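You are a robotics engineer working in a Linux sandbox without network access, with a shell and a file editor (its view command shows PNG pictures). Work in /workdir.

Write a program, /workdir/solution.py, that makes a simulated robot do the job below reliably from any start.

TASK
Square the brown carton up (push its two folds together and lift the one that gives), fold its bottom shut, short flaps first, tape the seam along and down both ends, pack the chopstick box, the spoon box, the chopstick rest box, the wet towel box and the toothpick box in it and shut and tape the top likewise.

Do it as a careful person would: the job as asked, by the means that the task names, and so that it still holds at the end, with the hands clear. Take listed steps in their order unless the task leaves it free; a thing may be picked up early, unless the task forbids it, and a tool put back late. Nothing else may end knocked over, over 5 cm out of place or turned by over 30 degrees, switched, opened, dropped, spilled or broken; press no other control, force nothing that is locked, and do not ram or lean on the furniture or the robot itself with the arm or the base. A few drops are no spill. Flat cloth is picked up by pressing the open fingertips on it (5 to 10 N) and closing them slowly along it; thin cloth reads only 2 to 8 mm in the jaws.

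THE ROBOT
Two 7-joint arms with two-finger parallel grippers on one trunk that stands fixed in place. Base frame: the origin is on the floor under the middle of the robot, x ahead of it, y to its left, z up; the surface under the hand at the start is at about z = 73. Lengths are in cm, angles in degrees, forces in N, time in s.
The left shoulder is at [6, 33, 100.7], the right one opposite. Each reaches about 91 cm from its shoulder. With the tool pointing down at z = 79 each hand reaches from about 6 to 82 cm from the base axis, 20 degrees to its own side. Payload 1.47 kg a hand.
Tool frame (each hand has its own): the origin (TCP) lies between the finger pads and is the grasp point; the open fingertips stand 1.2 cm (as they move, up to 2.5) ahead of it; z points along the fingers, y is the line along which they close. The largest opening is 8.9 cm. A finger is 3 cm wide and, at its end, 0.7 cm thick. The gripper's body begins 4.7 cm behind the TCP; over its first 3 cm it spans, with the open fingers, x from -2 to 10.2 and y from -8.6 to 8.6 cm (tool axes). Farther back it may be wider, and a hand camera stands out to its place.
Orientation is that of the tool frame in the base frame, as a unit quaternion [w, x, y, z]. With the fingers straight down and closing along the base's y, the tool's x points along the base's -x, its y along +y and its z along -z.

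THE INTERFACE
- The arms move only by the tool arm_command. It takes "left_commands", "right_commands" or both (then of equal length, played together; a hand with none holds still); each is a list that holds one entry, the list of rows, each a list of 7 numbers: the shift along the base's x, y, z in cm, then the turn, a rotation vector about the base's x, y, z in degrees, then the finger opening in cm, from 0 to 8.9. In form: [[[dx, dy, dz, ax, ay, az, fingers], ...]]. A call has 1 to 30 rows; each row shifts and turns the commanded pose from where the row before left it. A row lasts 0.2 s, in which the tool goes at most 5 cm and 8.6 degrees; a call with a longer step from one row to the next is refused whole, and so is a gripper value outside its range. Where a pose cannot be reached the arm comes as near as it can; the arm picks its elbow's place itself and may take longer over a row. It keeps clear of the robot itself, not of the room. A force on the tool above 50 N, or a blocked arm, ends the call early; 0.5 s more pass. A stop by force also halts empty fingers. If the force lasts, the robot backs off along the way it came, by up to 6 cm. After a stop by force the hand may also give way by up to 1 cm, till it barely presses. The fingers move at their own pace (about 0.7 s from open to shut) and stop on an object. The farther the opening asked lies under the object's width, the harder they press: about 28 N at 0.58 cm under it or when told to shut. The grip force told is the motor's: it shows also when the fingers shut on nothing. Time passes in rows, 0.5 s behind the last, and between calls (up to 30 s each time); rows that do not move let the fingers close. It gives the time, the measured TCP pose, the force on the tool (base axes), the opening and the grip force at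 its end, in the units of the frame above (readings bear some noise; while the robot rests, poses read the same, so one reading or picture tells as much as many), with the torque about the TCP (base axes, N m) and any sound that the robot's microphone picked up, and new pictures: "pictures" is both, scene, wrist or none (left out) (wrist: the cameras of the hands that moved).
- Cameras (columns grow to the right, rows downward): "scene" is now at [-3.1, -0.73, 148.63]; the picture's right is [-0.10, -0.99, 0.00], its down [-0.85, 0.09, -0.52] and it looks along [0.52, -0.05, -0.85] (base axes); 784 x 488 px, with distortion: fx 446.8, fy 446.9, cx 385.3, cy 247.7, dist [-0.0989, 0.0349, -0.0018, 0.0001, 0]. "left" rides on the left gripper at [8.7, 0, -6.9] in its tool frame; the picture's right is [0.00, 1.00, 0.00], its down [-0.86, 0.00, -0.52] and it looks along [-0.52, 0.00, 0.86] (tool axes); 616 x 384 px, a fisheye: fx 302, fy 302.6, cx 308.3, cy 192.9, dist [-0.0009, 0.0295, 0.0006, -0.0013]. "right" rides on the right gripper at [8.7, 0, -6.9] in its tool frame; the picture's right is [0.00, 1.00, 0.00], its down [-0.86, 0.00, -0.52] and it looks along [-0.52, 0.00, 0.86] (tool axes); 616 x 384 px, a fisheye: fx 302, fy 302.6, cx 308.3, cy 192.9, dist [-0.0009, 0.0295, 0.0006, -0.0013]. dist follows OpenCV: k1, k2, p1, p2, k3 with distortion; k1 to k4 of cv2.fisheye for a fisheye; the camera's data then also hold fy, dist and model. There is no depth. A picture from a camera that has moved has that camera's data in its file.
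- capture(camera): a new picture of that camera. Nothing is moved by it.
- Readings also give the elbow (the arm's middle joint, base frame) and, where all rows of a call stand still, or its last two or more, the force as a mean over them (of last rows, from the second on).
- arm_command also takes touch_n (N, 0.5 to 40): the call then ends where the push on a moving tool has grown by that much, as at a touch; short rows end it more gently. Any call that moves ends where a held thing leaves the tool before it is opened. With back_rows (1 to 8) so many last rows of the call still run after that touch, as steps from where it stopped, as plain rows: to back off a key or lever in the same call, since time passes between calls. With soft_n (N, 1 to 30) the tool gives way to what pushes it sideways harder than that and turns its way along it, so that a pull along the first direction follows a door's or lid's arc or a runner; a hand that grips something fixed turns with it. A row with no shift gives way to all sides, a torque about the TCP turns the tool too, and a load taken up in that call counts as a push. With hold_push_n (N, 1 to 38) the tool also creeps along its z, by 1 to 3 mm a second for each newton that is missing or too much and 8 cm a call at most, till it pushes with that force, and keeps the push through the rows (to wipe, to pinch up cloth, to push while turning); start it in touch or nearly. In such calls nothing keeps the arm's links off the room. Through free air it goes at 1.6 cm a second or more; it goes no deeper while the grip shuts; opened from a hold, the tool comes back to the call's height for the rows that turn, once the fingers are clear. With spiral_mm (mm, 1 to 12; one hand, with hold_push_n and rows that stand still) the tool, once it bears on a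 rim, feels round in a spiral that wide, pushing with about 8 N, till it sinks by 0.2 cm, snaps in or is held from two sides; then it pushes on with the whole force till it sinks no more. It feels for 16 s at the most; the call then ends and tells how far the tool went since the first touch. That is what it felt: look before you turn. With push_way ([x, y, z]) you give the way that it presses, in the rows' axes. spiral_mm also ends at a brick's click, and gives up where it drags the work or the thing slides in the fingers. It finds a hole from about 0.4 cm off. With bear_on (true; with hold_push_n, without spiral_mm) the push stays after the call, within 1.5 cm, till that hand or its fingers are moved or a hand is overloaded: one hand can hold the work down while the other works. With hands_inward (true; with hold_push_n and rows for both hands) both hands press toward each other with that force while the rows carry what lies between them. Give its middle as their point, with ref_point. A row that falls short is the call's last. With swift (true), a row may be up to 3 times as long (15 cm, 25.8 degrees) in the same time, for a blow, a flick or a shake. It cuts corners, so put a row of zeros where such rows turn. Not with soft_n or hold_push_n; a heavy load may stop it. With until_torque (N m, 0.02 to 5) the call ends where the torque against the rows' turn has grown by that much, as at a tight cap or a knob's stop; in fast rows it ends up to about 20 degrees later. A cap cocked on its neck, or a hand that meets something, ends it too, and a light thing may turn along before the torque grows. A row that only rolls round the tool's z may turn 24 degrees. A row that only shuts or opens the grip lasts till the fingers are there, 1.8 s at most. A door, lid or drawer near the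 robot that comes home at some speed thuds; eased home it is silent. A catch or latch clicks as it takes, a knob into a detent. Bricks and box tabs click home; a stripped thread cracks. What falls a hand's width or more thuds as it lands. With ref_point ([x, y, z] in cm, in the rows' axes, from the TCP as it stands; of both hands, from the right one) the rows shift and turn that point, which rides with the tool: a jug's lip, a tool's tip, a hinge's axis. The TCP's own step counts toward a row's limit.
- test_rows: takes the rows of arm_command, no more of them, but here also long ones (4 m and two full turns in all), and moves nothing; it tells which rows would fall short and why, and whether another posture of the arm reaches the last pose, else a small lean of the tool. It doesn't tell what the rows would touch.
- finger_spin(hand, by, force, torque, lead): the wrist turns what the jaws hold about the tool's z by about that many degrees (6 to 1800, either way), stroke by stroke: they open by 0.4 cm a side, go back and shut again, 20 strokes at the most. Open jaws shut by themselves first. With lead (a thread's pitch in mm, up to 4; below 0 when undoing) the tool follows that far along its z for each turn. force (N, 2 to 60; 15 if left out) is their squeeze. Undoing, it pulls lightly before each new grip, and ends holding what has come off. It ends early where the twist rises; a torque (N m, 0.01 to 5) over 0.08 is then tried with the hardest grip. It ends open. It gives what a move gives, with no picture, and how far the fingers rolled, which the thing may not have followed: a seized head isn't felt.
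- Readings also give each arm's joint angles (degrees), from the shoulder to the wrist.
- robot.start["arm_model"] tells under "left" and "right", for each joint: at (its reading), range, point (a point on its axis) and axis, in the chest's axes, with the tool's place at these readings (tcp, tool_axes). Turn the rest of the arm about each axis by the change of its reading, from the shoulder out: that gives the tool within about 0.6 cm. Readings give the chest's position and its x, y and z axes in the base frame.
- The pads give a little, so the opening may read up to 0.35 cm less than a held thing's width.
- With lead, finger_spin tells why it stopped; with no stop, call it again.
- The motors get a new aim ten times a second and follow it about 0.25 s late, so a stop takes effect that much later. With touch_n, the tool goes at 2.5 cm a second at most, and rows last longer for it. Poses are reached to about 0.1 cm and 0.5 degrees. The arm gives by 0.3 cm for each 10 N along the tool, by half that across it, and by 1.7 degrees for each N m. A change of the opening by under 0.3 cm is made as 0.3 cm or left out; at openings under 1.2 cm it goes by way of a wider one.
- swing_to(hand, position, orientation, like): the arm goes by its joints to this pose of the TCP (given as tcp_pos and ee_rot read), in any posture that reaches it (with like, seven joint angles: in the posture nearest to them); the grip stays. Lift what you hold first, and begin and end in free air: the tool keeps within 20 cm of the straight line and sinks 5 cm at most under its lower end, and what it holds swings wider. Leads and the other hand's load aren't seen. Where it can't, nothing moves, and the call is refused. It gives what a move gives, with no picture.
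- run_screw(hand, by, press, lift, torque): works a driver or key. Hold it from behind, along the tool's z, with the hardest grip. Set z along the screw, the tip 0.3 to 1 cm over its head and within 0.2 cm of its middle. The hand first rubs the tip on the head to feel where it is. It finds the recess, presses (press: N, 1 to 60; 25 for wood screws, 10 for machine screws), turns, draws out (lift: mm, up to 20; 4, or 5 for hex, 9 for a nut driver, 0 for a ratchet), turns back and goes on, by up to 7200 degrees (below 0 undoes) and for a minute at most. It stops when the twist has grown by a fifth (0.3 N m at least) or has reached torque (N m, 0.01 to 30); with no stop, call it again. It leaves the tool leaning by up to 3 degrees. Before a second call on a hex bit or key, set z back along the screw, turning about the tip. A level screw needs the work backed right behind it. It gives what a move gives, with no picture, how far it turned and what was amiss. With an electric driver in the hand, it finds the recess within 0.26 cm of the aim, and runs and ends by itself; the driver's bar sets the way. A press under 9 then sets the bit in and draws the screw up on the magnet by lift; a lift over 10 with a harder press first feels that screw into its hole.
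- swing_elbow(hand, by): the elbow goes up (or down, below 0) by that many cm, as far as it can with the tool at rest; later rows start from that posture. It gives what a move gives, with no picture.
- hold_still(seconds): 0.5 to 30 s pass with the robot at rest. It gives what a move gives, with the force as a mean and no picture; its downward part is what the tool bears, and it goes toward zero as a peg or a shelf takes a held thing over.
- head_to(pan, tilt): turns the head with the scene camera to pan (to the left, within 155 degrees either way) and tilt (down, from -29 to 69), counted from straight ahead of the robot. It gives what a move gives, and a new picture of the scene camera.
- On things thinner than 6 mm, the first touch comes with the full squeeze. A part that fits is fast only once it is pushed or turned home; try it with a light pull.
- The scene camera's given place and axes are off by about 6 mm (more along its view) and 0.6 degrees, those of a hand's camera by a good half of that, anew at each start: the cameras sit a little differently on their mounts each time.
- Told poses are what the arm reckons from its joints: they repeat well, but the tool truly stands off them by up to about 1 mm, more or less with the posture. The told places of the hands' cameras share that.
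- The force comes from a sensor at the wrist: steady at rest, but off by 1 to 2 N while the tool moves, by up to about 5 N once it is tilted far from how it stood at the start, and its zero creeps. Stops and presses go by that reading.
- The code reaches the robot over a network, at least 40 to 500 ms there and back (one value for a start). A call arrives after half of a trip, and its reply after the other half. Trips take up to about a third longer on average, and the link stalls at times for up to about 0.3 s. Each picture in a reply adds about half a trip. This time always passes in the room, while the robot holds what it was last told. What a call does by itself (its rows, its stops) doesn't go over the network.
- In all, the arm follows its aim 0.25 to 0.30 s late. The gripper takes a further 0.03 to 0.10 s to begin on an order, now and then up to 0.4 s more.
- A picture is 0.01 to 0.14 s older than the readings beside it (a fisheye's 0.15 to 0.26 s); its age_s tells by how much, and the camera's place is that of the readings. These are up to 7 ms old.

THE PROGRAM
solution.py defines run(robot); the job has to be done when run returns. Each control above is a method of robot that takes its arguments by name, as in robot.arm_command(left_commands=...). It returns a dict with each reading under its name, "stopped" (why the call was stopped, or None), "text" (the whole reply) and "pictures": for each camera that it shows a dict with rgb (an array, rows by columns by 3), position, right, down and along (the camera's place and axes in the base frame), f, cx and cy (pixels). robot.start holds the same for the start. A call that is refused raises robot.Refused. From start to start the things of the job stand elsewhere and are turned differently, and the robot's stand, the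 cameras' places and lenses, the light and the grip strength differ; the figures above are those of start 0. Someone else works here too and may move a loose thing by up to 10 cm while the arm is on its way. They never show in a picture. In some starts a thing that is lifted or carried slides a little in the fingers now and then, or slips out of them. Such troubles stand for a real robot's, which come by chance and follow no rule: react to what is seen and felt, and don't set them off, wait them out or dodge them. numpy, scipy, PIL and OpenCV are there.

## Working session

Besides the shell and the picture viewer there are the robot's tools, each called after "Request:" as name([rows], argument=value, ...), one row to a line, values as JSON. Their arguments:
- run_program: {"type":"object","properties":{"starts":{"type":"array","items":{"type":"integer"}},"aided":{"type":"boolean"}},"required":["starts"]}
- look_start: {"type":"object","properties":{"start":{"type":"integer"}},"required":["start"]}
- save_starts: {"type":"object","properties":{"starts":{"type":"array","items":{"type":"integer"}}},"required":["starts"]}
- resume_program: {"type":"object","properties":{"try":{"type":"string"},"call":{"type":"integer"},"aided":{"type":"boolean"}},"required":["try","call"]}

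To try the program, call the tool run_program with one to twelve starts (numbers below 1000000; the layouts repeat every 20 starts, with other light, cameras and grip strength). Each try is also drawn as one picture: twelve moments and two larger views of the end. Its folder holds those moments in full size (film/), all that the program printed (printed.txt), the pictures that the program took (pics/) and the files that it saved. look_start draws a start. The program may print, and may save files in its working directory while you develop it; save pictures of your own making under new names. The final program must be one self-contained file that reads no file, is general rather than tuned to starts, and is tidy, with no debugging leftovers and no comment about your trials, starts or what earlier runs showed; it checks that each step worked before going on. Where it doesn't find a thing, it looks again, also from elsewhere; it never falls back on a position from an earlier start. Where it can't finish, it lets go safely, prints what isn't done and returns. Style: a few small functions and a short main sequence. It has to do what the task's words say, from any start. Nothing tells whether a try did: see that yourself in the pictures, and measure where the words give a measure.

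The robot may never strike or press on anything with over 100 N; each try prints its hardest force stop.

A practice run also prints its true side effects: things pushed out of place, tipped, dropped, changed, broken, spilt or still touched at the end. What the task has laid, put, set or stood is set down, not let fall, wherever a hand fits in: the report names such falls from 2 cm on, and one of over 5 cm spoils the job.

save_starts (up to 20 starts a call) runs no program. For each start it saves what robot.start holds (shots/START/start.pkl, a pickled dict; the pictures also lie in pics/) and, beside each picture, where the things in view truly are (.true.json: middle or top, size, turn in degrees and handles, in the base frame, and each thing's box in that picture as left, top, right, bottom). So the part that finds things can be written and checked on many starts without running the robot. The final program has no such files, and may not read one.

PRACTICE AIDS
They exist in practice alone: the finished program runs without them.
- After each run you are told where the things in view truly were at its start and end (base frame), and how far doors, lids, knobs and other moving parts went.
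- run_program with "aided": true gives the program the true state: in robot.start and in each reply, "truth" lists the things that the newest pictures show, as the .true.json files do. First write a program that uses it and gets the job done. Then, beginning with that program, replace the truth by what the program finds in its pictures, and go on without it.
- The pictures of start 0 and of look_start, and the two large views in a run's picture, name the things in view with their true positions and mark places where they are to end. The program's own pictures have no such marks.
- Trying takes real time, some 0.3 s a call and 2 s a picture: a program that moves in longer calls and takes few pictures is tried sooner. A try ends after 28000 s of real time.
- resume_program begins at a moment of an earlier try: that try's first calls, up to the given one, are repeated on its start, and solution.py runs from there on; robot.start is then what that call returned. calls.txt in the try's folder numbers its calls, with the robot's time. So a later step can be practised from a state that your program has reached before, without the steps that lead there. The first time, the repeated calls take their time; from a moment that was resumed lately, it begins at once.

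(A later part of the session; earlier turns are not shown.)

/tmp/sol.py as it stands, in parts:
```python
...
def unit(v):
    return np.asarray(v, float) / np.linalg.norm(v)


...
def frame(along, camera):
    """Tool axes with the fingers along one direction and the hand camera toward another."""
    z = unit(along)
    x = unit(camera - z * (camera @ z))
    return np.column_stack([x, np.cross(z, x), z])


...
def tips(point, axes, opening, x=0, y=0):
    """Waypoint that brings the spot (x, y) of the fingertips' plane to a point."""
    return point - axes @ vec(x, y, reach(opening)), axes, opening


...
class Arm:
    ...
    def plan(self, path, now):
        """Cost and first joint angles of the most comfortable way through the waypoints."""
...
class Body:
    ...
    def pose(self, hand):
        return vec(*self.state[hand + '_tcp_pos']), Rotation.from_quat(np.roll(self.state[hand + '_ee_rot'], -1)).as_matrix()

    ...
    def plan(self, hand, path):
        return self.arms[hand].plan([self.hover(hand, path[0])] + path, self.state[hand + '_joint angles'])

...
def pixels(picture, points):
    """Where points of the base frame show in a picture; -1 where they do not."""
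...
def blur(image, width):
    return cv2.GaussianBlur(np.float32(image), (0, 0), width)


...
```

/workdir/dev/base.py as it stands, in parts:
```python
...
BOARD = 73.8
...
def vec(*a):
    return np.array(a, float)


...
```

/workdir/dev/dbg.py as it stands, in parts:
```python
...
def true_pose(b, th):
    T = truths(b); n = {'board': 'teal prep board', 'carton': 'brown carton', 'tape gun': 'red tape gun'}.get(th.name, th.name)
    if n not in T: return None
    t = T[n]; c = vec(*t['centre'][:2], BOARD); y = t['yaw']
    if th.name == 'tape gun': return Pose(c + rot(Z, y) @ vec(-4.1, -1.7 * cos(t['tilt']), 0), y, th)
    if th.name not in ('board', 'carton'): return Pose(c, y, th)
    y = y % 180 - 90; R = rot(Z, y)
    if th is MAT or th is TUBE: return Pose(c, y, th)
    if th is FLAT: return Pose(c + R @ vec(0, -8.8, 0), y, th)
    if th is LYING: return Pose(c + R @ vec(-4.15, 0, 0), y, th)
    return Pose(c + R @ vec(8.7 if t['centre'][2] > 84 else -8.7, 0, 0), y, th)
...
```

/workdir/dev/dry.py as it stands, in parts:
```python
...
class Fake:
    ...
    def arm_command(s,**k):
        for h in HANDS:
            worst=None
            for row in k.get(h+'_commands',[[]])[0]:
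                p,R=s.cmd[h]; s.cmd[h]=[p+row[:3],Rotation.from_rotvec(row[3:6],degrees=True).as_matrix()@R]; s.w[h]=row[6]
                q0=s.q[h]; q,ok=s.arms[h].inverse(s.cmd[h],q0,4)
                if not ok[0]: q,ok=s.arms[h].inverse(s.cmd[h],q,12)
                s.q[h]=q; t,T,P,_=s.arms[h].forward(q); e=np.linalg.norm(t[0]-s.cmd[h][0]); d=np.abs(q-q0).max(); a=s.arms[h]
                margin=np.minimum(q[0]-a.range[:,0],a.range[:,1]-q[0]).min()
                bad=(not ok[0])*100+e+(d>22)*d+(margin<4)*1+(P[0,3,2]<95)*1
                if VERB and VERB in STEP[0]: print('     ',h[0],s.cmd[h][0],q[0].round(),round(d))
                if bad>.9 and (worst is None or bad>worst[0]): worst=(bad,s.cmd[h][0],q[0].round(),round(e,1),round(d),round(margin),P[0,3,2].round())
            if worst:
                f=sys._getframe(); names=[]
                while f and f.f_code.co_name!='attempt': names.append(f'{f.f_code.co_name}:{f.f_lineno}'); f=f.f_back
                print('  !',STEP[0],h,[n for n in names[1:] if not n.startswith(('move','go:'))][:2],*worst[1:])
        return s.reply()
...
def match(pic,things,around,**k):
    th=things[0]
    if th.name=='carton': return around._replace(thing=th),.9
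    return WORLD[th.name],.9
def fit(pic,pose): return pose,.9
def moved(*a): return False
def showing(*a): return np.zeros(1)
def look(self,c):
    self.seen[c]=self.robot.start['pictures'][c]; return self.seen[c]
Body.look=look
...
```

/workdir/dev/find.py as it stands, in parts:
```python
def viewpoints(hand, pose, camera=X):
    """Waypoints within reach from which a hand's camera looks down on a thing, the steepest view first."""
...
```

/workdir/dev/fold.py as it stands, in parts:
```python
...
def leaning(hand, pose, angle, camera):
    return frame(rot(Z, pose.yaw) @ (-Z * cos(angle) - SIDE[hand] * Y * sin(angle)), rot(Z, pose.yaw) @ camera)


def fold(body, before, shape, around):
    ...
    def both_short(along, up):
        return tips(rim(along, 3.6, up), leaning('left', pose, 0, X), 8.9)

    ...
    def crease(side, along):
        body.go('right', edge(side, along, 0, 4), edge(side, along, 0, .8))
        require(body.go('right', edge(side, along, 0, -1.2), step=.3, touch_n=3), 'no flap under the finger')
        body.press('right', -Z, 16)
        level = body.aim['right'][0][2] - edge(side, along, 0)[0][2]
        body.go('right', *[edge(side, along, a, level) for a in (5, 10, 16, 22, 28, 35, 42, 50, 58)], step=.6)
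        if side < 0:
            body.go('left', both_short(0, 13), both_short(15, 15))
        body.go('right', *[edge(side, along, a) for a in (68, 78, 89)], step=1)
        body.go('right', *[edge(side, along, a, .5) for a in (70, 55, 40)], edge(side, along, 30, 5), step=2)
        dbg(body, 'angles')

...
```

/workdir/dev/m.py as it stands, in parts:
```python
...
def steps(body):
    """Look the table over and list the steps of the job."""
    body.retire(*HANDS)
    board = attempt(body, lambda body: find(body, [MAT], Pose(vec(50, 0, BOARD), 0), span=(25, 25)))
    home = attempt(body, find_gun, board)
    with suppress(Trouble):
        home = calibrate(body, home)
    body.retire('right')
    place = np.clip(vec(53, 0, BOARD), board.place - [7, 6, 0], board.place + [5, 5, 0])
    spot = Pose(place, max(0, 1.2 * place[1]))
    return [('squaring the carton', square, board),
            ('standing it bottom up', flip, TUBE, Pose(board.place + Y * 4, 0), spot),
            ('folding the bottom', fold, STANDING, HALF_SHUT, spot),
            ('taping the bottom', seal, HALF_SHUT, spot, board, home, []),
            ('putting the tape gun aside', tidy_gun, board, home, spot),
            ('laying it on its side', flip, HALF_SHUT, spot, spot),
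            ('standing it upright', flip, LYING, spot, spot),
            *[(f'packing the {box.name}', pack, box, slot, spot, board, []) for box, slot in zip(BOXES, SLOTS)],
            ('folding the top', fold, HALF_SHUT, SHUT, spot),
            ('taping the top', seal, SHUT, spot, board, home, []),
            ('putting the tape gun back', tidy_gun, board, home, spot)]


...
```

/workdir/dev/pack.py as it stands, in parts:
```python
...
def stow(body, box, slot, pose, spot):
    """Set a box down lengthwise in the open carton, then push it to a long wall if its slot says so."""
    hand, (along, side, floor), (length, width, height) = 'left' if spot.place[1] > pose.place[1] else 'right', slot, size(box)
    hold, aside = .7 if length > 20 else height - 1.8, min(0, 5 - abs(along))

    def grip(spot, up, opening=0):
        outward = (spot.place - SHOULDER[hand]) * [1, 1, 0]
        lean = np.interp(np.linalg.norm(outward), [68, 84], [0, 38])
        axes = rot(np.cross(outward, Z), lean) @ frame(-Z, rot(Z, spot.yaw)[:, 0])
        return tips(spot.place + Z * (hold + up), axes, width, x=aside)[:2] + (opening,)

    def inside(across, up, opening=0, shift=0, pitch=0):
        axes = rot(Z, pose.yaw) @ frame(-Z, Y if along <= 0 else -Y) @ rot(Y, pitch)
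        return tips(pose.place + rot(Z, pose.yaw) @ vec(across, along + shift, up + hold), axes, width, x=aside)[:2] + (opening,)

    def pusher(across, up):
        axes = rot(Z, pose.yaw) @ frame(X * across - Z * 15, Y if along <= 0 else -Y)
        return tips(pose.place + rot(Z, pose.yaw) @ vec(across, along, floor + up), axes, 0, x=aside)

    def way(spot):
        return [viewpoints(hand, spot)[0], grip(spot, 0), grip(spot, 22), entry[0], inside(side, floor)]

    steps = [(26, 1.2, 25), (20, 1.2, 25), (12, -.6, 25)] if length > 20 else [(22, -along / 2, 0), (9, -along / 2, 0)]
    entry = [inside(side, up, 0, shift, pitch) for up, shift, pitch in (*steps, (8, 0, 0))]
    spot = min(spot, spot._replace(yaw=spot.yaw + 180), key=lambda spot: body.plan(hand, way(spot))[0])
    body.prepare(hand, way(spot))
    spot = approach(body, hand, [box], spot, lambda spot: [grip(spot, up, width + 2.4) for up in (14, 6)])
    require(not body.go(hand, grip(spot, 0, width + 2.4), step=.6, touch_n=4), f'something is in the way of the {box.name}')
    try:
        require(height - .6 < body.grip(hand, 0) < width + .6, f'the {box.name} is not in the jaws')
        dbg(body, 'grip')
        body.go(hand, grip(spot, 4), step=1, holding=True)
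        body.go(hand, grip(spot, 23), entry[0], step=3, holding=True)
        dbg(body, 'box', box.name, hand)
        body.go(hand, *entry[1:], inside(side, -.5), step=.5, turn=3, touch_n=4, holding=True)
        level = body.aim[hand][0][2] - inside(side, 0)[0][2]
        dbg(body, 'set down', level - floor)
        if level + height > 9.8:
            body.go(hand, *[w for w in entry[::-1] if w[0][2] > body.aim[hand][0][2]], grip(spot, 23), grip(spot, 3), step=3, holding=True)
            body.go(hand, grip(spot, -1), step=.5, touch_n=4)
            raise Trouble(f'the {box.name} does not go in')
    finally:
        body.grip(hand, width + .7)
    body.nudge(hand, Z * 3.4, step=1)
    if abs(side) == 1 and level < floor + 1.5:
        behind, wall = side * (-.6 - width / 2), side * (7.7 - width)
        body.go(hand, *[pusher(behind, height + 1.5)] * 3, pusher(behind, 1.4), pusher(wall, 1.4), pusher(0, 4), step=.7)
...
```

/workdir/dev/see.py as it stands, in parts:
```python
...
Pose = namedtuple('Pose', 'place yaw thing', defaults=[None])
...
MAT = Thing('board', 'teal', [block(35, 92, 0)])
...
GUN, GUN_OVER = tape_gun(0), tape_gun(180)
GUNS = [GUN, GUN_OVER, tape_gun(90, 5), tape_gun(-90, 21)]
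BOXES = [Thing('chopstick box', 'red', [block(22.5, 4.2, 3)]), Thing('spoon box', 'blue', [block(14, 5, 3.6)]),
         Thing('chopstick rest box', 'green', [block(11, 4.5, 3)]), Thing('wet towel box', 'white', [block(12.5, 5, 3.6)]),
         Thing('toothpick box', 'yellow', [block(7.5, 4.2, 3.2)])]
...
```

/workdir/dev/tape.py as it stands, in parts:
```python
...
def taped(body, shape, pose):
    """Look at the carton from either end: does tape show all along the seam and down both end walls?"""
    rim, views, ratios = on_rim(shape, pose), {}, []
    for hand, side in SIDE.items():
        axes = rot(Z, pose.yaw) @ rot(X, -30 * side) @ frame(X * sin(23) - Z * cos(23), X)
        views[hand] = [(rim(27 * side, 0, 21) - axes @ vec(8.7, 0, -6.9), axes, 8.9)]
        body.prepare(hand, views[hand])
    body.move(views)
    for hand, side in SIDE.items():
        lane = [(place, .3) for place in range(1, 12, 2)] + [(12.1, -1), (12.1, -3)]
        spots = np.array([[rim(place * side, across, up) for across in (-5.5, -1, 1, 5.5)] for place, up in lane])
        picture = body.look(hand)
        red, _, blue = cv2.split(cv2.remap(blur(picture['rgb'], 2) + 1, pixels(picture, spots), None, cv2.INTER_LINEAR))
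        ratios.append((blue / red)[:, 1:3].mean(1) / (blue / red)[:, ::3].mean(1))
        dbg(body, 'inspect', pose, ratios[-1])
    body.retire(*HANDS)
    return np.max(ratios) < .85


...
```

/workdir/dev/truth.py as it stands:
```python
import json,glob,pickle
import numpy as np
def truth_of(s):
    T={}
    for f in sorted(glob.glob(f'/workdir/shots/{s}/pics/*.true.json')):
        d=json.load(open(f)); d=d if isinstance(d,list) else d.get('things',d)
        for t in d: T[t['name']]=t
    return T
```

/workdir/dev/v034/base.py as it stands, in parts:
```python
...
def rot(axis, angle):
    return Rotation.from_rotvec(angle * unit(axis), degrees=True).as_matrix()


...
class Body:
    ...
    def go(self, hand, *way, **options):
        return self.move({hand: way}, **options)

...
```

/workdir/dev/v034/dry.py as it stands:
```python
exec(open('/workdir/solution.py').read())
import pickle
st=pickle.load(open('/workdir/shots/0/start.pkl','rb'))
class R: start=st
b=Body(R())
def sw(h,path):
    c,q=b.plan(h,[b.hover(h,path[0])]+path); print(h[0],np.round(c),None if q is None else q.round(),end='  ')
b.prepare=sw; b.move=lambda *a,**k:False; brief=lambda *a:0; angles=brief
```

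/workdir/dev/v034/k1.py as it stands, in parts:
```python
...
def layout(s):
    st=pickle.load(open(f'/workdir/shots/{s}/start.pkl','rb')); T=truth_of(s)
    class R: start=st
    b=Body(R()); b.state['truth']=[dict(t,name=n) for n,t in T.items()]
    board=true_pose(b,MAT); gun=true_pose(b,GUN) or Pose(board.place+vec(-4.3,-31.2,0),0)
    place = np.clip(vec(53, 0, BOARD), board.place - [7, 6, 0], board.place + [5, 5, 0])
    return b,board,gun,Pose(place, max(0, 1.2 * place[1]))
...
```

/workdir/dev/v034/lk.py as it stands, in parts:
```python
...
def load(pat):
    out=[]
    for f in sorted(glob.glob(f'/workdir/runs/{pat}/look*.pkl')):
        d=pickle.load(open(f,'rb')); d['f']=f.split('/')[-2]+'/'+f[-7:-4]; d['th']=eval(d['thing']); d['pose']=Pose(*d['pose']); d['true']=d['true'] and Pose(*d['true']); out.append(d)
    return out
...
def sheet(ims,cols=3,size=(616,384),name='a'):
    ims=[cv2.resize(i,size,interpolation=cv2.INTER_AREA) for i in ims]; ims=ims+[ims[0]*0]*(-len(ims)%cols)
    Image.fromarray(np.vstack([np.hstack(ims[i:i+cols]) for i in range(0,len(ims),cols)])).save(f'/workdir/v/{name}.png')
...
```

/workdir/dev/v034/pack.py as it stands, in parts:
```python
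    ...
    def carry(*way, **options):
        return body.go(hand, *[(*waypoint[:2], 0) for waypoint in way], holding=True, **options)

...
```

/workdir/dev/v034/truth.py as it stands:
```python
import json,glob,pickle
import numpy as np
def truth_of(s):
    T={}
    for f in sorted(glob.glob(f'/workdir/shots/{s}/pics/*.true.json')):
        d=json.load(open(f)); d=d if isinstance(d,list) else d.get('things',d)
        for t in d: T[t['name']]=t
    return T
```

```bash
cd /workdir/dev && python3 - <<'E'
s=open('dry.py').read()
s=s.replace("    return WORLD[th.name],.9\n","    p=WORLD[th.name]\n    if 'box' in th.name: p=p._replace(yaw=around.yaw+(p.yaw-around.yaw+90)%180-90)\n    return p,.9\n")
s=s.replace("(d>22)*d","(d>30)*d")
s=s.replace("def showing(*a)","_taped=taped\ndef taped(*a):\n    with np.errstate(all='ignore'): _taped(*a)\n    return True\ndef showing(*a)")
open('dry.py','w').write(s)
s=open('fold.py').read()
s=s.replace("leaning('left', pose, 0, X), 8.9)","leaning('left', pose, np.interp(up, [6, 13], [0, 22]), X), 8.9)")
s=s.replace("body.go('left', both_short(0, 13), both_short(15, 15))","body.go('left', both_short(0, 6), both_short(0, 12), both_short(15, 15))")
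open('fold.py','w').write(s)
s=open('tape.py').read()
s=s.replace("""cv2.split(cv2.remap(blur(picture['rgb'], 2) + 1, pixels(picture, spots), None, cv2.INTER_LINEAR))""","""cv2.split(cv2.remap(blur(picture['rgb'], 2), pixels(picture, spots), None, cv2.INTER_LINEAR) + 1)""")
open('tape.py','w').write(s)
E
export OMP_NUM_THREADS=1; (python3 dry.py 0 1 2 3 4 5 6 7 8 9 > /tmp/d1.txt &  python3 dry.py 10 11 12 13 14 15 16 17 18 19 > /tmp/d2.txt; wait); cat /tmp/d1.txt /tmp/d2.txt | grep -v -E '^ *$|DONE| s$' | cut -c1-170
```

```text
layout 0
layout 1
layout 2
layout 3
layout 4
layout 5
  ! tidy_gun  right ['retire:166', 'steps:953'] [ 32.8 -24.3 117.7] [  -3.  -34.   12.  111.    7.  102. -171.] 0.0 5 4 128.0
layout 6
layout 7
layout 8
  cost flip TUBE right 32.9 [ 63. -80. -36. 150.  -4.  41. -83.]
  ! seal HALF_SHUT right ['tape:802', 'seal:858'] [ 43.  -26.7 101.6] [  32.  -53.  -21.  179. -155.   47.  -10.] 0.1 4 2 122.0
  ! seal HALF_SHUT right ['nudge:224', 'press:58'] [ 43.  -24.5 101.6] [  37.  -50.  -18.  178. -148.   51.  -11.] 0.0 3 3 124.0
  ! seal HALF_SHUT right ['roll:792', 'tape:806'] [ 43.  -24.5 102.4] [  37.  -51.  -18.  178. -147.   50.  -13.] 0.0 2 3 123.0
  cost pack BOXES[1] left 34.7 [ 36. -41. -11. 114.  -9. 103.  26.]
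  ! seal SHUT right ['tape:802', 'seal:858'] [ 43.  -27.7  97.2] [   8.  -40.   12.  179. -158.   51.   19.] 1.4 13 2 127.0
  ! seal SHUT right ['nudge:224', 'press:58'] [ 43.  -24.5  93.2] [  -8.  -26.   47.  178. -142.   63.   27.] 0.0 3 3 129.0
  ! seal SHUT right ['roll:792', 'tape:806'] [ 43.  -24.5  94. ] [  -7.  -29.   45.  178. -142.   60.   27.] 0.0 3 3 128.0
layout 9
  ! seal SHUT right ['tape:802', 'seal:858'] [ 44.8 -26.7  93.2] [  35.  -19.  -18.  178. -161.   73.   13.] 0.0 6 3 130.0
layout 10
layout 11
  cost flip TUBE right 30.5 [ 63. -80. -36. 150.  -4.  41. -83.]
layout 12
layout 13
  ! seal HALF_SHUT right ['tape:802', 'seal:858'] [ 49.8 -32.4 101.6] [  62.  -84.  -84.  167. -173.   50.  -59.] 0.8 15 2 104.0
  ! seal HALF_SHUT right ['nudge:224', 'press:58'] [ 49.8 -31.4 101.6] [  61.  -65.  -72.  168. -173.   51.  -38.] 0.5 22 2 115.0
  ! seal HALF_SHUT right ['roll:792', 'tape:806'] [ 49.8 -31.4 102.4] [  60.  -65.  -70.  167. -173.   50.  -38.] 0.1 2 2 115.0
  ! seal HALF_SHUT right ['retire:166', 'put_gun:757'] [ 40.5 -42.9  80.1] [  93.    7. -107.  151.   13.   32.  -25.] 0.0 46 30 130.0
  ! seal SHUT right ['tape:802', 'seal:858'] [ 49.8 -34.6  97.2] [ -65.  -58.   81.  169. -173.   58.   79.] 0.3 72 2 117.0
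  ! seal SHUT right ['roll:792', 'tape:806'] [ 49.8 -31.4  99.2] [ -54.  -54.   72.  167. -173.   48.   71.] 0.1 2 2 119.0
  ! seal SHUT right ['tape:807', 'seal:858'] [ 49.8 -30.8  99.8] [ -51.  -52.   69.  166. -173.   46.   66.] 0.1 5 2 120.0
  ! seal SHUT right ['nudge:224', 'press:58'] [ 49.8 -16.6 104.1] [ -46.  -76.   79.  147. -172.   14.   49.] 0.0 1 3 109.0
  ! seal SHUT right ['roll:792', 'tape:813'] [ 49.8 -15.9 104.1] [ -46.  -76.   80.  146. -172.   13.   50.] 0.0 1 3 109.0
  ! seal SHUT right ['roll:792', 'tape:813'] [49.8 14.9 98.4] [ -71.  -95.   87.   73. -172.  -35.   37.] 0.0 3 3 98.0
  ! seal SHUT right ['nudge:224', 'press:58'] [49.8 14.9 98.1] [ -71.  -95.   87.   73. -172.  -36.   37.] 0.0 0 3 98.0
  ! seal SHUT right ['tape:819', 'seal:858'] [49.8 21.6 93.8] [ -94. -100.   75.   28. -163.  -58.   32.] 0.5 6 12 97.0
  ! seal SHUT right ['roll:792', 'tape:822'] [49.8 20.8 90.1] [ -98. -107.   50.   27. -136.  -62.   29.] 0.1 23 9 95.0
  ! seal SHUT right ['nudge:224', 'tape:825'] [49.8 21.5 90.5] [-106. -111.    6.   29.  -93.  -70.   22.] 0.3 43 5 95.0
  ! seal SHUT right ['tape:828', 'seal:858'] [ 49.8   1.  105.8] [149. 116.  99.  -1. -75. -52. 173.] 103.5 167 2 89.0
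  ! seal SHUT right ['put_gun:752', 'seal:863'] [ 44.1 -38.9  99.6] [-142.  -75.  101.   64. -173.  -93.  100.] 6.0 51 2 107.0
  ! seal SHUT right ['put_gun:753', 'seal:863'] [ 40.5 -42.9  95.3] [-173.  -75.  138.   28. -167.  -93.  147.] 19.2 2 2 104.0
  ! seal SHUT right ['put_gun:754', 'seal:863'] [ 40.5 -42.9  75.8] [-173.  -29.  149.  121. -155.  -36.  140.] 0.0 1 2 124.0
  ! seal SHUT right ['grip:155', 'put_gun:756'] [ 40.5 -42.9  75.8] [-173.  -29.  149.  121. -155.  -36.  140.] 0.0 0 2 124.0
  ! seal SHUT right ['retire:166', 'put_gun:757'] [ 30. -27. 119.] [ -53.  -19.   46.   91. -167.  -93.  173.] 3.8 3 2 130.0
  ! seal SHUT right ['retire:166', 'seal:864'] [ 30. -27. 119.] [ -53.  -19.   46.   91. -167.  -93.  173.] 3.8 0 2 130.0
layout 14
layout 15
layout 16
  ! tidy_gun  right ['retire:166', 'steps:953'] [ 30.  -27.1 119. ] [   3.  -38.    6.  112.    4.  106. -171.] 0.0 4 4 127.0
  ! seal HALF_SHUT right ['tape:802', 'seal:858'] [ 44.1 -26.7 101.6] [  38.  -51.  -29.  178. -157.   50.  -14.] 0.0 4 3 123.0
  cost pack BOXES[1] left 39.4 [ 46. -42. -16. 114. -13. 104.  31.]
  ! pack BOXES[1] left ['stow:899', 'pack:931'] [24.6 30.8 77.9] [ 54. -79. -78. 179. -78.  79. -43.] 0.0 2 2 108.0
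  ! pack BOXES[1] left ['grip:155', 'stow:901'] [24.6 30.8 77.9] [ 54. -79. -78. 179. -78.  79. -43.] 0.0 0 2 108.0
  ! pack BOXES[1] left ['stow:903', 'pack:931'] [24.6 30.8 78.9] [ 53. -80. -74. 178. -74.  80. -43.] 0.0 4 3 107.0
  ! seal SHUT right ['tape:802', 'seal:858'] [ 44.1 -27.4  95.9] [  26.  -31.  -12.  179. -162.   62.   10.] 0.6 5 2 128.0
  ! seal SHUT right ['nudge:224', 'press:58'] [ 44.1 -24.5  93.2] [  32.  -18.   -4.  178. -151.   73.   14.] 0.0 3 3 130.0
  ! seal SHUT right ['roll:792', 'tape:806'] [ 44.1 -24.5  95.5] [  31.  -26.   -5.  178. -151.   66.   10.] 0.0 3 3 129.0
layout 17
  cost flip TUBE right 30.5 [ 63. -80. -36. 150.  -4.  41. -83.]
  cost pack BOXES[1] left 36.6 [  7. -40.   4. 114.   2. 101.  11.]
  ! pack BOXES[1] left ['stow:899', 'pack:931'] [23.6 41.2 77.9] [ 18. -60. -69. 178. -69.  60. -74.] 0.0 2 3 117.0
  ! pack BOXES[1] left ['grip:155', 'stow:901'] [23.6 41.2 77.9] [ 18. -60. -69. 178. -69.  60. -74.] 0.0 0 3 117.0
  ! pack BOXES[1] left ['stow:903', 'pack:931'] [23.6 41.2 78.9] [ 17. -62. -66. 178. -65.  63. -75.] 0.0 3 3 116.0
  ! seal SHUT right ['tape:802', 'seal:858'] [ 44.6 -26.7  93.2] [  31.  -19.  -12.  178. -160.   72.   14.] 0.0 5 3 130.0
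  ! seal SHUT right ['roll:792', 'tape:806'] [ 44.6 -24.5  95.5] [  34.  -25.  -10.  177. -153.   67.    9.] 0.0 3 4 129.0
layout 18
  cost pack BOXES[4] left inf None
  TROUBLE pack BOXES[4] the left hand cannot reach its work
layout 19
  ! seal HALF_SHUT right ['tape:802', 'seal:858'] [ 45.  -32.4 101.6] [  40.  -64.  -59.  175. -173.   42.  -29.] 0.5 6 2 116.0
  ! seal SHUT right ['tape:802', 'seal:858'] [ 45.  -32.7  98.7] [ -22.  -43.   32.  177. -173.   48.   39.] 0.6 50 2 125.0
  ! seal SHUT right ['nudge:224', 'press:58'] [ 45.  -30.2  93.2] [ -37.  -31.   62.  177. -159.   63.   44.] 0.0 3 4 127.0
  ! seal SHUT right ['roll:792', 'tape:806'] [ 45.  -30.2  94. ] [ -35.  -34.   60.  177. -160.   60.   46.] 0.0 3 4 126.0
  ! seal SHUT right ['tape:819', 'seal:858'] [45.  22.9 94.9] [ -95. -105.   36.   29. -122.  -68.   21.] 0.2 29 11 97.0
  ! seal SHUT right ['nudge:224', 'press:58'] [45.  22.  93.8] [ -99. -114.   12.   41.  -96.  -74.   13.] 0.0 14 2 94.0
  ! seal SHUT right ['roll:792', 'tape:822'] [45.  22.  91.6] [-100. -113.   10.   35.  -97.  -74.   18.] 0.0 3 3 94.0
  ! seal SHUT right ['nudge:224', 'tape:825'] [45.  23.4 90.8] [-102. -114.    2.   42.  -88.  -76.   15.] 4.2 11 2 94.0
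  ! seal SHUT right ['tape:828', 'seal:858'] [ 45.    2.2 105.8] [161. 105. 109.  -1. -63. -50. 173.] 103.4 178 2 95.0
  ! seal SHUT right ['put_gun:752', 'seal:863'] [ 44.3 -37.7 100.2] [-135.  -75.   98.   69. -173.  -93.   97.] 3.8 70 2 108.0
  ! seal SHUT right ['put_gun:753', 'seal:863'] [ 36.1 -41.9  95.3] [-168.  -62.  136.   72. -173.  -93.  143.] 11.4 2 2 111.0
  ! seal SHUT right ['put_gun:754', 'seal:863'] [ 36.1 -41.9  75.8] [-173.  -23.  150.  131. -158.  -31.  140.] 0.0 1 2 126.0
  ! seal SHUT right ['grip:155', 'put_gun:756'] [ 36.1 -41.9  75.8] [-173.  -23.  150.  131. -158.  -31.  140.] 0.0 0 2 126.0
  ! seal SHUT right ['retire:166', 'put_gun:757'] [ 30. -27. 119.] [ -52.  -18.   45.   91. -167.  -93.  173.] 3.7 8 2 130.0
  ! seal SHUT right ['retire:166', 'seal:864'] [ 30. -27. 119.] [ -52.  -18.   45.   91. -167.  -93.  173.] 3.7 0 2 130.0
```

```bash
cd /workdir && cat > /tmp/a.py <<'E'
import sys; sys.path.insert(0,'dev')
exec(open('/workdir/dev/lk.py').read())
from truth import truth_of
ims=[]
for s in range(20):
    p=pickle.load(open(f'/workdir/shots/{s}/start.pkl','rb'))['pictures']['scene']; b=truth_of(s)['teal prep board']['centre']
    xs=np.arange(45,-20,-.25); ys=np.arange(55,-55,-.25)
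    P=vec(b[0],b[1],73)+xs[:,None,None]*X+ys[None,:,None]*Y
    im=cv2.remap(p['rgb'],pixels(p,P),None,cv2.INTER_LINEAR)
    for d in (20,25,30): cv2.line(im,(0,int((45-d)*4)),(440,int((45-d)*4)),(255,255,0),1)
    cv2.putText(im,f'{s} x={b[0]}',(5,250),0,.7,(0,255,0),2); ims.append(im)
sheet(ims,4,(440,260))
E
python3 /tmp/a.py
```

```text
(no output)
```

View /workdir/v/a.png

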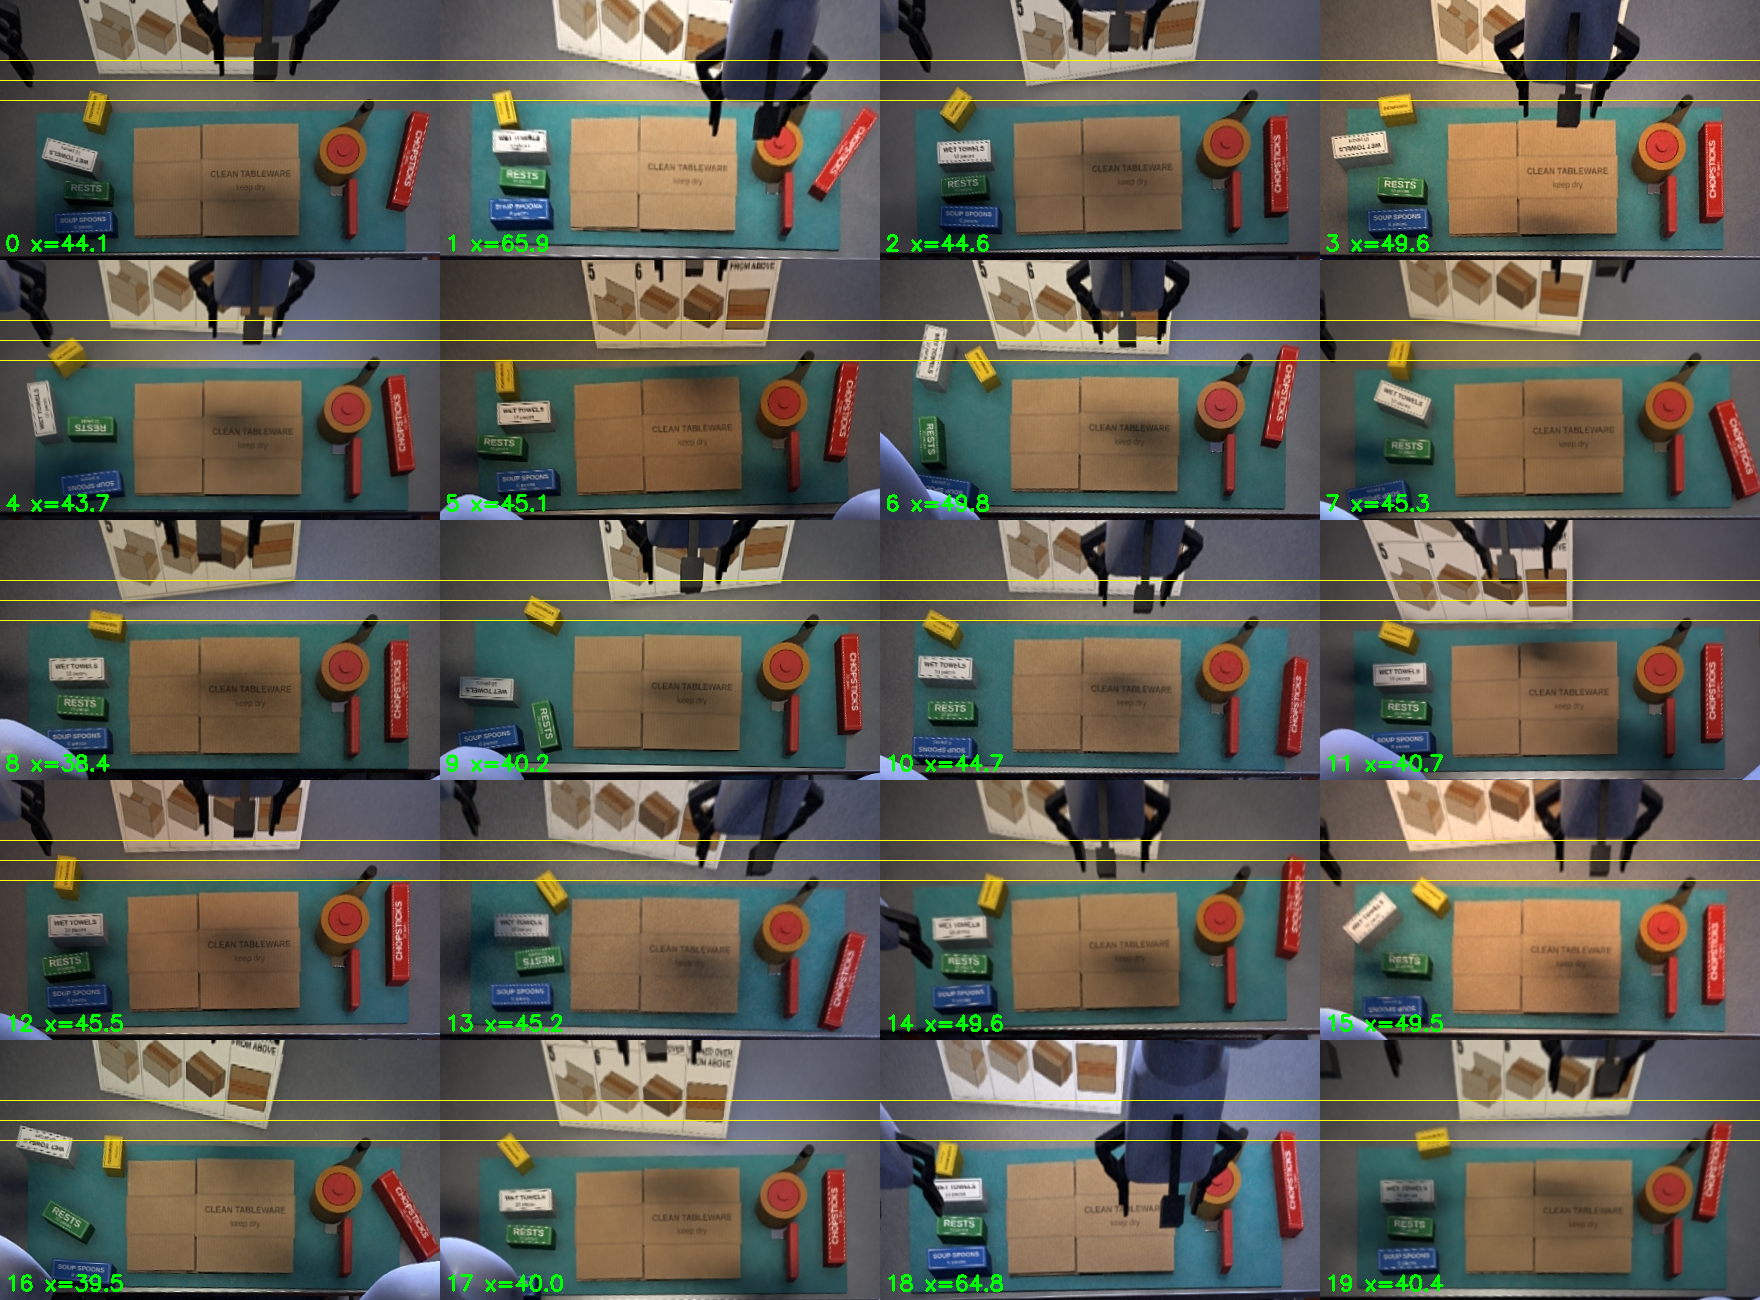

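```bash
cd /workdir && cat > /tmp/a.py <<'E'
import sys; sys.path.insert(0,'dev')
exec(open('/workdir/dev/lk.py').read())
from truth import truth_of
for s in (5,11,16,17): print(truth_of(s)['carton leaflet'])
ims=[]
for s in (11,17):
    for c in ('scene','left','right'): ims.append(pickle.load(open(f'/workdir/shots/{s}/start.pkl','rb'))['pictures'][c]['rgb'])
sheet(ims,3)
E
python3 /tmp/a.py
```

```text
{'name': 'carton leaflet', 'centre': [77.1, -1.4, 86.3], 'size': [42.0, 19.3, 26.5], 'yaw': -89.0, 'tilt': 0, 'foot_top_z': [73.0, 99.5], 'box': [307, 79, 466, 189]}
{'name': 'carton leaflet', 'centre': [69.6, 20.3, 86.3], 'size': [42.0, 19.3, 26.5], 'yaw': -90.0, 'tilt': 0, 'foot_top_z': [73.0, 99.5], 'box': [220, 56, 405, 187]}
{'name': 'carton leaflet', 'centre': [75.4, 5.0, 86.3], 'size': [42.0, 19.3, 26.5], 'yaw': -103.0, 'tilt': 0, 'foot_top_z': [73.0, 99.5], 'box': [256, 30, 429, 171]}
{'name': 'carton leaflet', 'centre': [73.3, 7.9, 86.3], 'size': [42.0, 19.3, 26.5], 'yaw': -95.0, 'tilt': 0, 'foot_top_z': [73.0, 99.5], 'box': [317, 85, 473, 209]}
```

View /workdir/v/a.png

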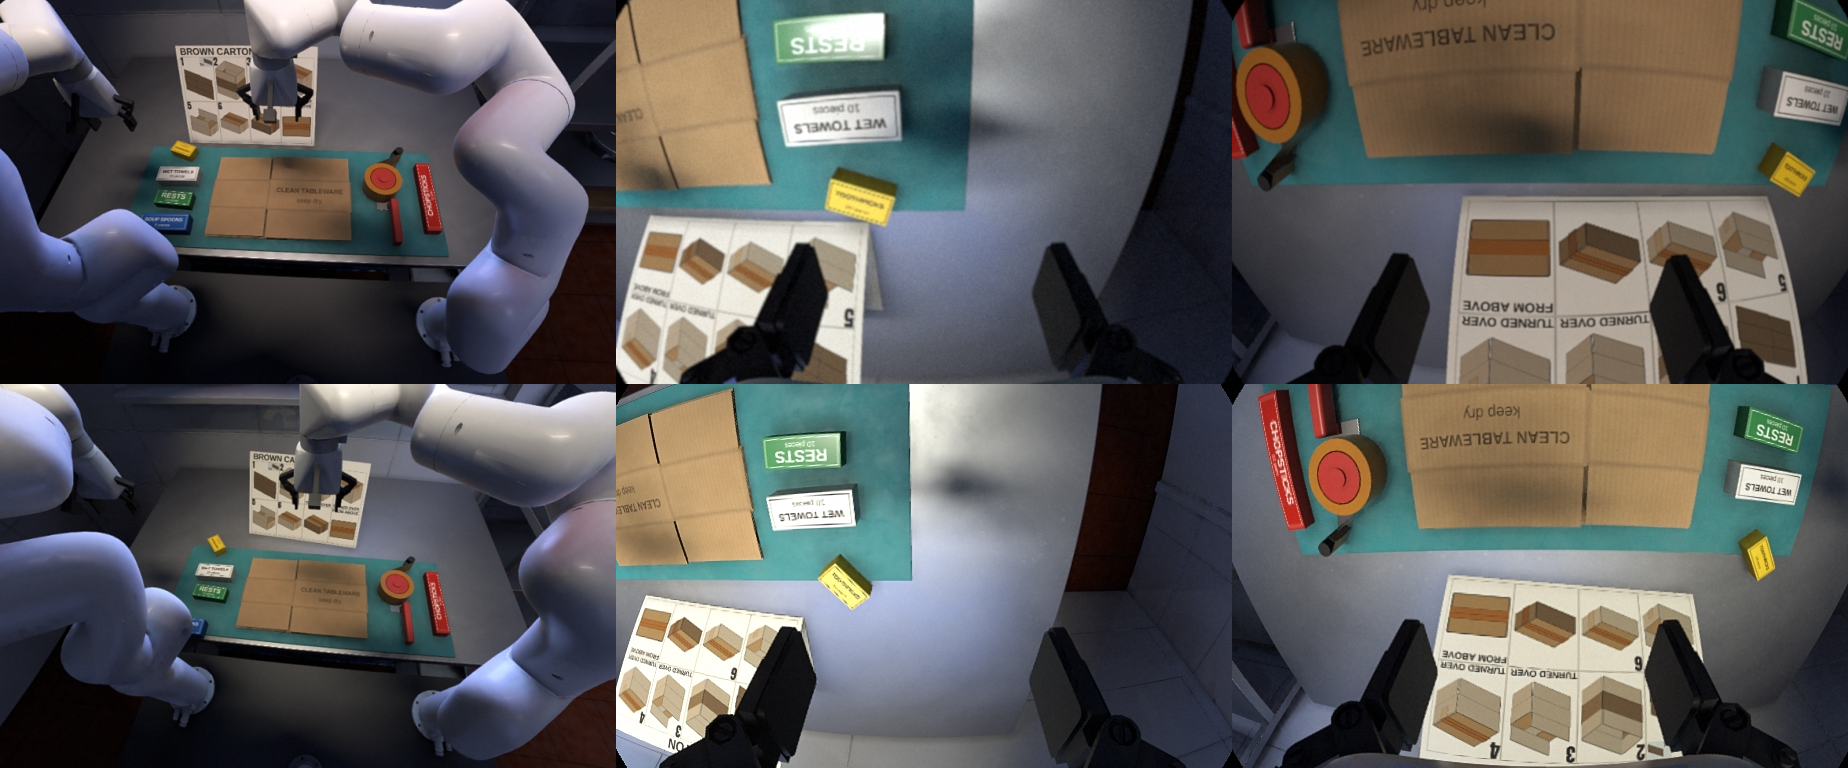

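```bash
cd /workdir/dev && python3 - <<'E'
s=open('m.py').read()
s=s.replace("board.place + [5, 5, 0]","board.place + [7.5, 5, 0]").replace("max(0, 1.2 * place[1])","1.2 * place[1]")
open('m.py','w').write(s)
s=open('pack.py').read()
s=s.replace('''        lean = np.interp(np.linalg.norm(outward), [68, 84], [0, 38])
        axes = rot(np.cross(outward, Z), lean) @ frame(-Z, rot(Z, spot.yaw)[:, 0])
        return tips(spot.place + Z * (hold + up), axes, width, x=aside)[:2] + (opening,)
''','''        lean = np.interp(np.linalg.norm(outward), [17, 25, 68, 84], [-14, 0, 0, 38])
        axes = rot(np.cross(outward, Z), lean) @ frame(-Z, rot(Z, spot.yaw)[:, 0])
        inward = unit(outward) * lean * max(0, up - 6) / 20
        return tips(spot.place - inward + Z * (hold + up), axes, width, x=aside)[:2] + (opening,)
''')
s=s.replace("frame(-Z, Y if along <= 0 else -Y) @ rot(Y, pitch)","rot(Z, turn) @ frame(-Z, X) @ rot(Y, pitch)").replace("frame(X * across - Z * 15, Y if along <= 0 else -Y)","frame(X * across - Z * 15, Y * turn)")
s=s.replace("    hold, aside = .7 if length > 20 else height - 1.8, min(0, 5 - abs(along))\n","    hold, aside, turn = .7 if length > 20 else height - 1.8, min(0, 5 - abs(along)), 90 if along <= 0 else -90\n")
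s=s.replace('''    def way(spot):
        return [viewpoints(hand, spot)[0], grip(spot, 0), grip(spot, 22), entry[0], inside(side, floor)]
''','''    def across(spot):
        halfway = (grip(spot, 23)[0] + entry[0][0]) / 2, rot(Z, (spot.yaw + pose.yaw + turn) / 2) @ frame(-Z, X), 0
        return [grip(spot, 6), grip(spot, 23), halfway, entry[0]]

    def way(spot):
        return [viewpoints(hand, spot)[0], grip(spot, 0), *across(spot), inside(side, floor)]

    def cost(spot):
        camera = np.abs(spot.place + rot(Z, spot.yaw)[:, 0] * 10 - pose.place)
        return body.plan(hand, way(spot))[0] + 50 * (camera[0] < 13 and camera[1] < 16)
''')
s=s.replace("spot = min(spot, spot._replace(yaw=spot.yaw + 180), key=lambda spot: body.plan(hand, way(spot))[0])","spot = min(spot, spot._replace(yaw=spot.yaw % 360 - 180), key=cost)")
s=s.replace("for up in (14, 6)])","for up in (16, 6)])")
s=s.replace("body.go(hand, grip(spot, 23), entry[0], step=3, holding=True)","body.go(hand, *across(spot), step=3, holding=True)")
s=s.replace("body.aim[hand][0][2]], grip(spot, 23), grip(spot, 3), step=3, holding=True)","body.aim[hand][0][2]], *across(spot)[::-1], step=3, holding=True)")
s=s.replace("def across(spot)","def carry(spot)").replace("*across(spot)","*carry(spot)")
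open('pack.py','w').write(s)
E
export OMP_NUM_THREADS=1; (python3 dry.py 0 1 2 3 4 5 6 7 8 9 > /tmp/d1.txt &  python3 dry.py 10 11 12 13 14 15 16 17 18 19 > /tmp/d2.txt; wait); cat /tmp/d1.txt /tmp/d2.txt | grep -v -E '^ *$|DONE| s$' | cut -c1-170 | head -60
```

```text
layout 0
layout 1
layout 2
layout 3
layout 4
layout 5
  ! tidy_gun  right ['retire:166', 'steps:962'] [ 32.8 -24.3 117.7] [  -3.  -34.   12.  111.    7.  102. -171.] 0.0 5 4 128.0
layout 6
layout 7
layout 8
  cost flip TUBE right 33.1 [ 63. -80. -36. 150.  -4.  41. -83.]
layout 9
layout 10
layout 11
  cost flip TUBE right 30.5 [ 63. -80. -36. 150.  -4.  41. -83.]
layout 12
layout 13
layout 14
layout 15
layout 16
  ! tidy_gun  right ['retire:166', 'steps:962'] [ 30.  -27.1 119. ] [   3.  -38.    6.  112.    4.  106. -171.] 0.0 4 4 127.0
  cost flip TUBE right 30.1 [ 62. -80. -36. 150.  -2.  41. -84.]
layout 17
  cost flip TUBE right 30.6 [ 63. -80. -36. 150.  -4.  41. -83.]
layout 18
layout 19
  ! seal HALF_SHUT right ['tape:802', 'seal:858'] [ 44.5 -31.  101.6] [  34.  -52.  -32.  178. -157.   52.  -16.] 0.0 4 3 122.0
  ! seal HALF_SHUT right ['nudge:224', 'press:58'] [ 44.6 -30.  101.6] [  37.  -51.  -31.  178. -154.   54.  -16.] 0.0 3 3 123.0
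  ! seal HALF_SHUT right ['roll:792', 'tape:806'] [ 44.6 -30.  102.4] [  37.  -52.  -31.  177. -152.   52.  -18.] 0.0 2 4 122.0
  ! seal SHUT right ['tape:802', 'seal:858'] [ 44.2 -32.9  95.9] [  16.  -32.  -12.  179. -165.   61.   11.] 1.2 6 2 128.0
  ! seal SHUT right ['nudge:224', 'press:58'] [ 44.6 -30.   93.2] [  18.  -19.    1.  178. -153.   72.   16.] 0.0 3 3 130.0
  ! seal SHUT right ['roll:792', 'tape:806'] [ 44.6 -30.   97. ] [  17.  -32.   -1.  178. -153.   59.   10.] 0.0 2 3 128.0
```

```bash
cd /workdir/dev && export OMP_NUM_THREADS=1; for k in 0.6 0.3; do sed -i -E "s/spot = Pose\(place, .*\)$/spot = Pose(place, max(1.2 * place[1], $k * place[1]))/" m.py; echo k=$k; ONLY=seal python3 dry.py 13 19 | grep -v -E '^ *$|DONE| s$' | cut -c1-170 | head -14; done
cat > /tmp/a.py <<'E'
exec(open('/workdir/dev/lk.py').read())
import sys; sys.path.insert(0,'/workdir/dev')
from truth import truth_of
for s in range(0,20,3):
    p=pickle.load(open(f'/workdir/shots/{s}/start.pkl','rb'))['pictures']['scene']; t=time.time()
    board,sc=match(p,[MAT],Pose(vec(50,0,BOARD),0),span=(25,25)); t1=time.time()
    g,sg=match(p,GUNS,board,span=(26,54),turns=range(-45,315,8)); t2=time.time()
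    o=[match(p,[b],board,span=(24,58),turns=range(-90,90,6)) for b in BOXES]
    print(s,board.place[:2]-truth_of(s)['teal prep board']['centre'][:2],round(sc,2),'gun',(g.place-board.place)[:2],g.yaw,g.thing is GUN,round(sg,2),[((x.place[:2]-truth_of(s)[x.thing.name]['centre'][:2]).round().tolist(),round(float(q),2),int(showing(p,x.thing.colour,x).sum())) for x,q in o],'%.1f %.1f %.1f'%(t1-t,t2-t1,time.time()-t2))
E
python3 /tmp/a.py
```

```text
k=0.6
layout 13
  ! seal HALF_SHUT right ['tape:802', 'seal:858'] [ 50.4 -33.6 101.6] [  36.  -35.  -39.  166. -172.   50.   -2.] 0.0 3 3 127.0
  ! seal SHUT right ['tape:802', 'seal:858'] [ 50.3 -34.5  97.2] [  -4.  -19.    5.  168. -173.   59.   24.] 0.6 21 2 130.0
layout 19
  ! seal SHUT right ['tape:802', 'seal:858'] [ 45.8 -33.4  97.2] [   5.  -31.   -4.  176. -173.   56.   19.] 0.1 25 2 128.0
k=0.3
layout 13
  ! seal HALF_SHUT right ['tape:802', 'seal:858'] [ 51.3 -33.6 101.6] [  55.  -49.  -64.  164. -173.   50.  -20.] 0.7 3 2 122.0
  ! seal HALF_SHUT right ['nudge:224', 'press:58'] [ 51.4 -31.4 101.6] [  57.  -45.  -60.  165. -172.   54.  -18.] 0.0 2 3 123.0
  ! seal SHUT right ['tape:802', 'seal:858'] [ 51.3 -34.6  97.2] [ -43.  -23.   46.  166. -173.   59.   40.] 1.1 42 2 129.0
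  ! seal SHUT right ['tape:819', 'seal:858'] [53.3 21.6 93.8] [-110. -112.    3.   38.  -88.  -70.   13.] 2.5 1 4 95.0
  ! seal SHUT right ['nudge:224', 'press:58'] [53.3 20.8 93.8] [-110. -112.    3.   38.  -87.  -71.   14.] 1.8 0 4 94.0
  ! seal SHUT right ['roll:792', 'tape:822'] [53.3 20.8 90.1] [-110. -114.    2.   38.  -88.  -70.   17.] 3.0 1 2 94.0
  ! seal SHUT right ['nudge:224', 'tape:825'] [53.4 22.8 91.1] [-110. -114.    2.   38.  -87.  -70.   16.] 3.7 0 2 94.0
  ! seal SHUT right ['tape:828', 'seal:858'] [53.4 22.8 94.5] [-109. -111.    4.   38.  -88.  -70.   13.] 3.5 3 5 95.0
  ! seal SHUT right ['put_gun:752', 'seal:863'] [ 44.  -38.9  99. ] [-173.  -74.  158.   18. -171.  -93.  161.] 21.2 6 2 104.0
  ! seal SHUT right ['put_gun:753', 'seal:863'] [ 40.5 -42.9  95.3] [-173.  -76.  138.   27. -167.  -93.  147.] 19.4 11 2 104.0
  ! seal SHUT right ['put_gun:754', 'seal:863'] [ 40.5 -42.9  75.8] [-173.  -29.  149.  121. -155.  -36.  140.] 0.0 1 2 124.0
  ! seal SHUT right ['grip:155', 'put_gun:756'] [ 40.5 -42.9  75.8] [-173.  -29.  149.  121. -155.  -36.  140.] 0.0 0 2 124.0
  ! seal SHUT right ['retire:166', 'put_gun:757'] [ 30. -27. 119.] [ -53.  -19.   46.   91. -167.  -93.  173.] 3.8 3 2 130.0
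0 [-0.6 -0.6] 0.5 gun [ -4.  -27.5] -5 True 0.6 [([-0.0, 1.0], 0.59, 107), ([-1.0, -1.0], 0.66, 88), ([-0.0, -1.0], 0.39, 48), ([1.0, -1.0], 0.36, 55), ([-1.0, -1.0], 0.53, 48)] 0.1 0.3 0.4
3 [-0.1  1.1] 0.41 gun [ -3.5 -28.5] 3 True 0.55 [([-1.0, 2.0], 0.49, 116), ([1.0, 1.0], 0.53, 84), ([0.0, 1.0], 0.54, 77), ([0.0, 2.0], 0.32, 58), ([0.0, 1.0], 0.47, 56)] 0.1 0.3 0.4
6 [0.7 0.5] 0.46 gun [ -4.  -28.5] -5 True 0.54 [([0.0, 1.0], 0.55, 107), ([0.0, -1.0], 0.39, 85), ([2.0, -0.0], 0.58, 60), ([1.0, 0.0], 0.31, 59), ([1.0, -0.0], 0.55, 44)] 0.1 0.3 0.4
9 [1.3 0.1] 0.43 gun [ -4.  -28.5] -5 True 0.61 [([2.0, 1.0], 0.48, 104), ([1.0, -1.0], 0.4, 72), ([2.0, -0.0], 0.72, 56), ([3.0, -0.0], 0.2, 26), ([1.0, -0.0], 0.53, 49)] 0.1 0.3 0.4
12 [1.5 1.5] 0.44 gun [ -3.5 -29.5] 3 True 0.6 [([2.0, 1.0], 0.5, 115), ([1.0, 1.0], 0.55, 101), ([2.0, 1.0], 0.57, 65), ([2.0, 2.0], 0.49, 56), ([1.0, 0.0], 0.46, 44)] 0.1 0.3 0.4
15 [0. 0.] 0.29 gun [ -4.  -28.5] -5 True 0.57 [([-0.0, 1.0], 0.5, 113), ([0.0, -1.0], 0.5, 88), ([0.0, -1.0], 0.68, 67), ([1.0, 0.0], 0.37, 66), ([0.0, -1.0], 0.52, 46)] 0.1 0.3 0.4
18 [-0.3  1.4] 0.37 gun [  6.  -40.5] 187 False 0.45 [([1.0, 2.0], 0.45, 117), ([-1.0, 1.0], 0.62, 105), ([-1.0, 1.0], 0.37, 52), ([2.0, 2.0], 0.23, 46), ([-1.0, 1.0], 0.37, 45)] 0.1 0.3 0.4
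```

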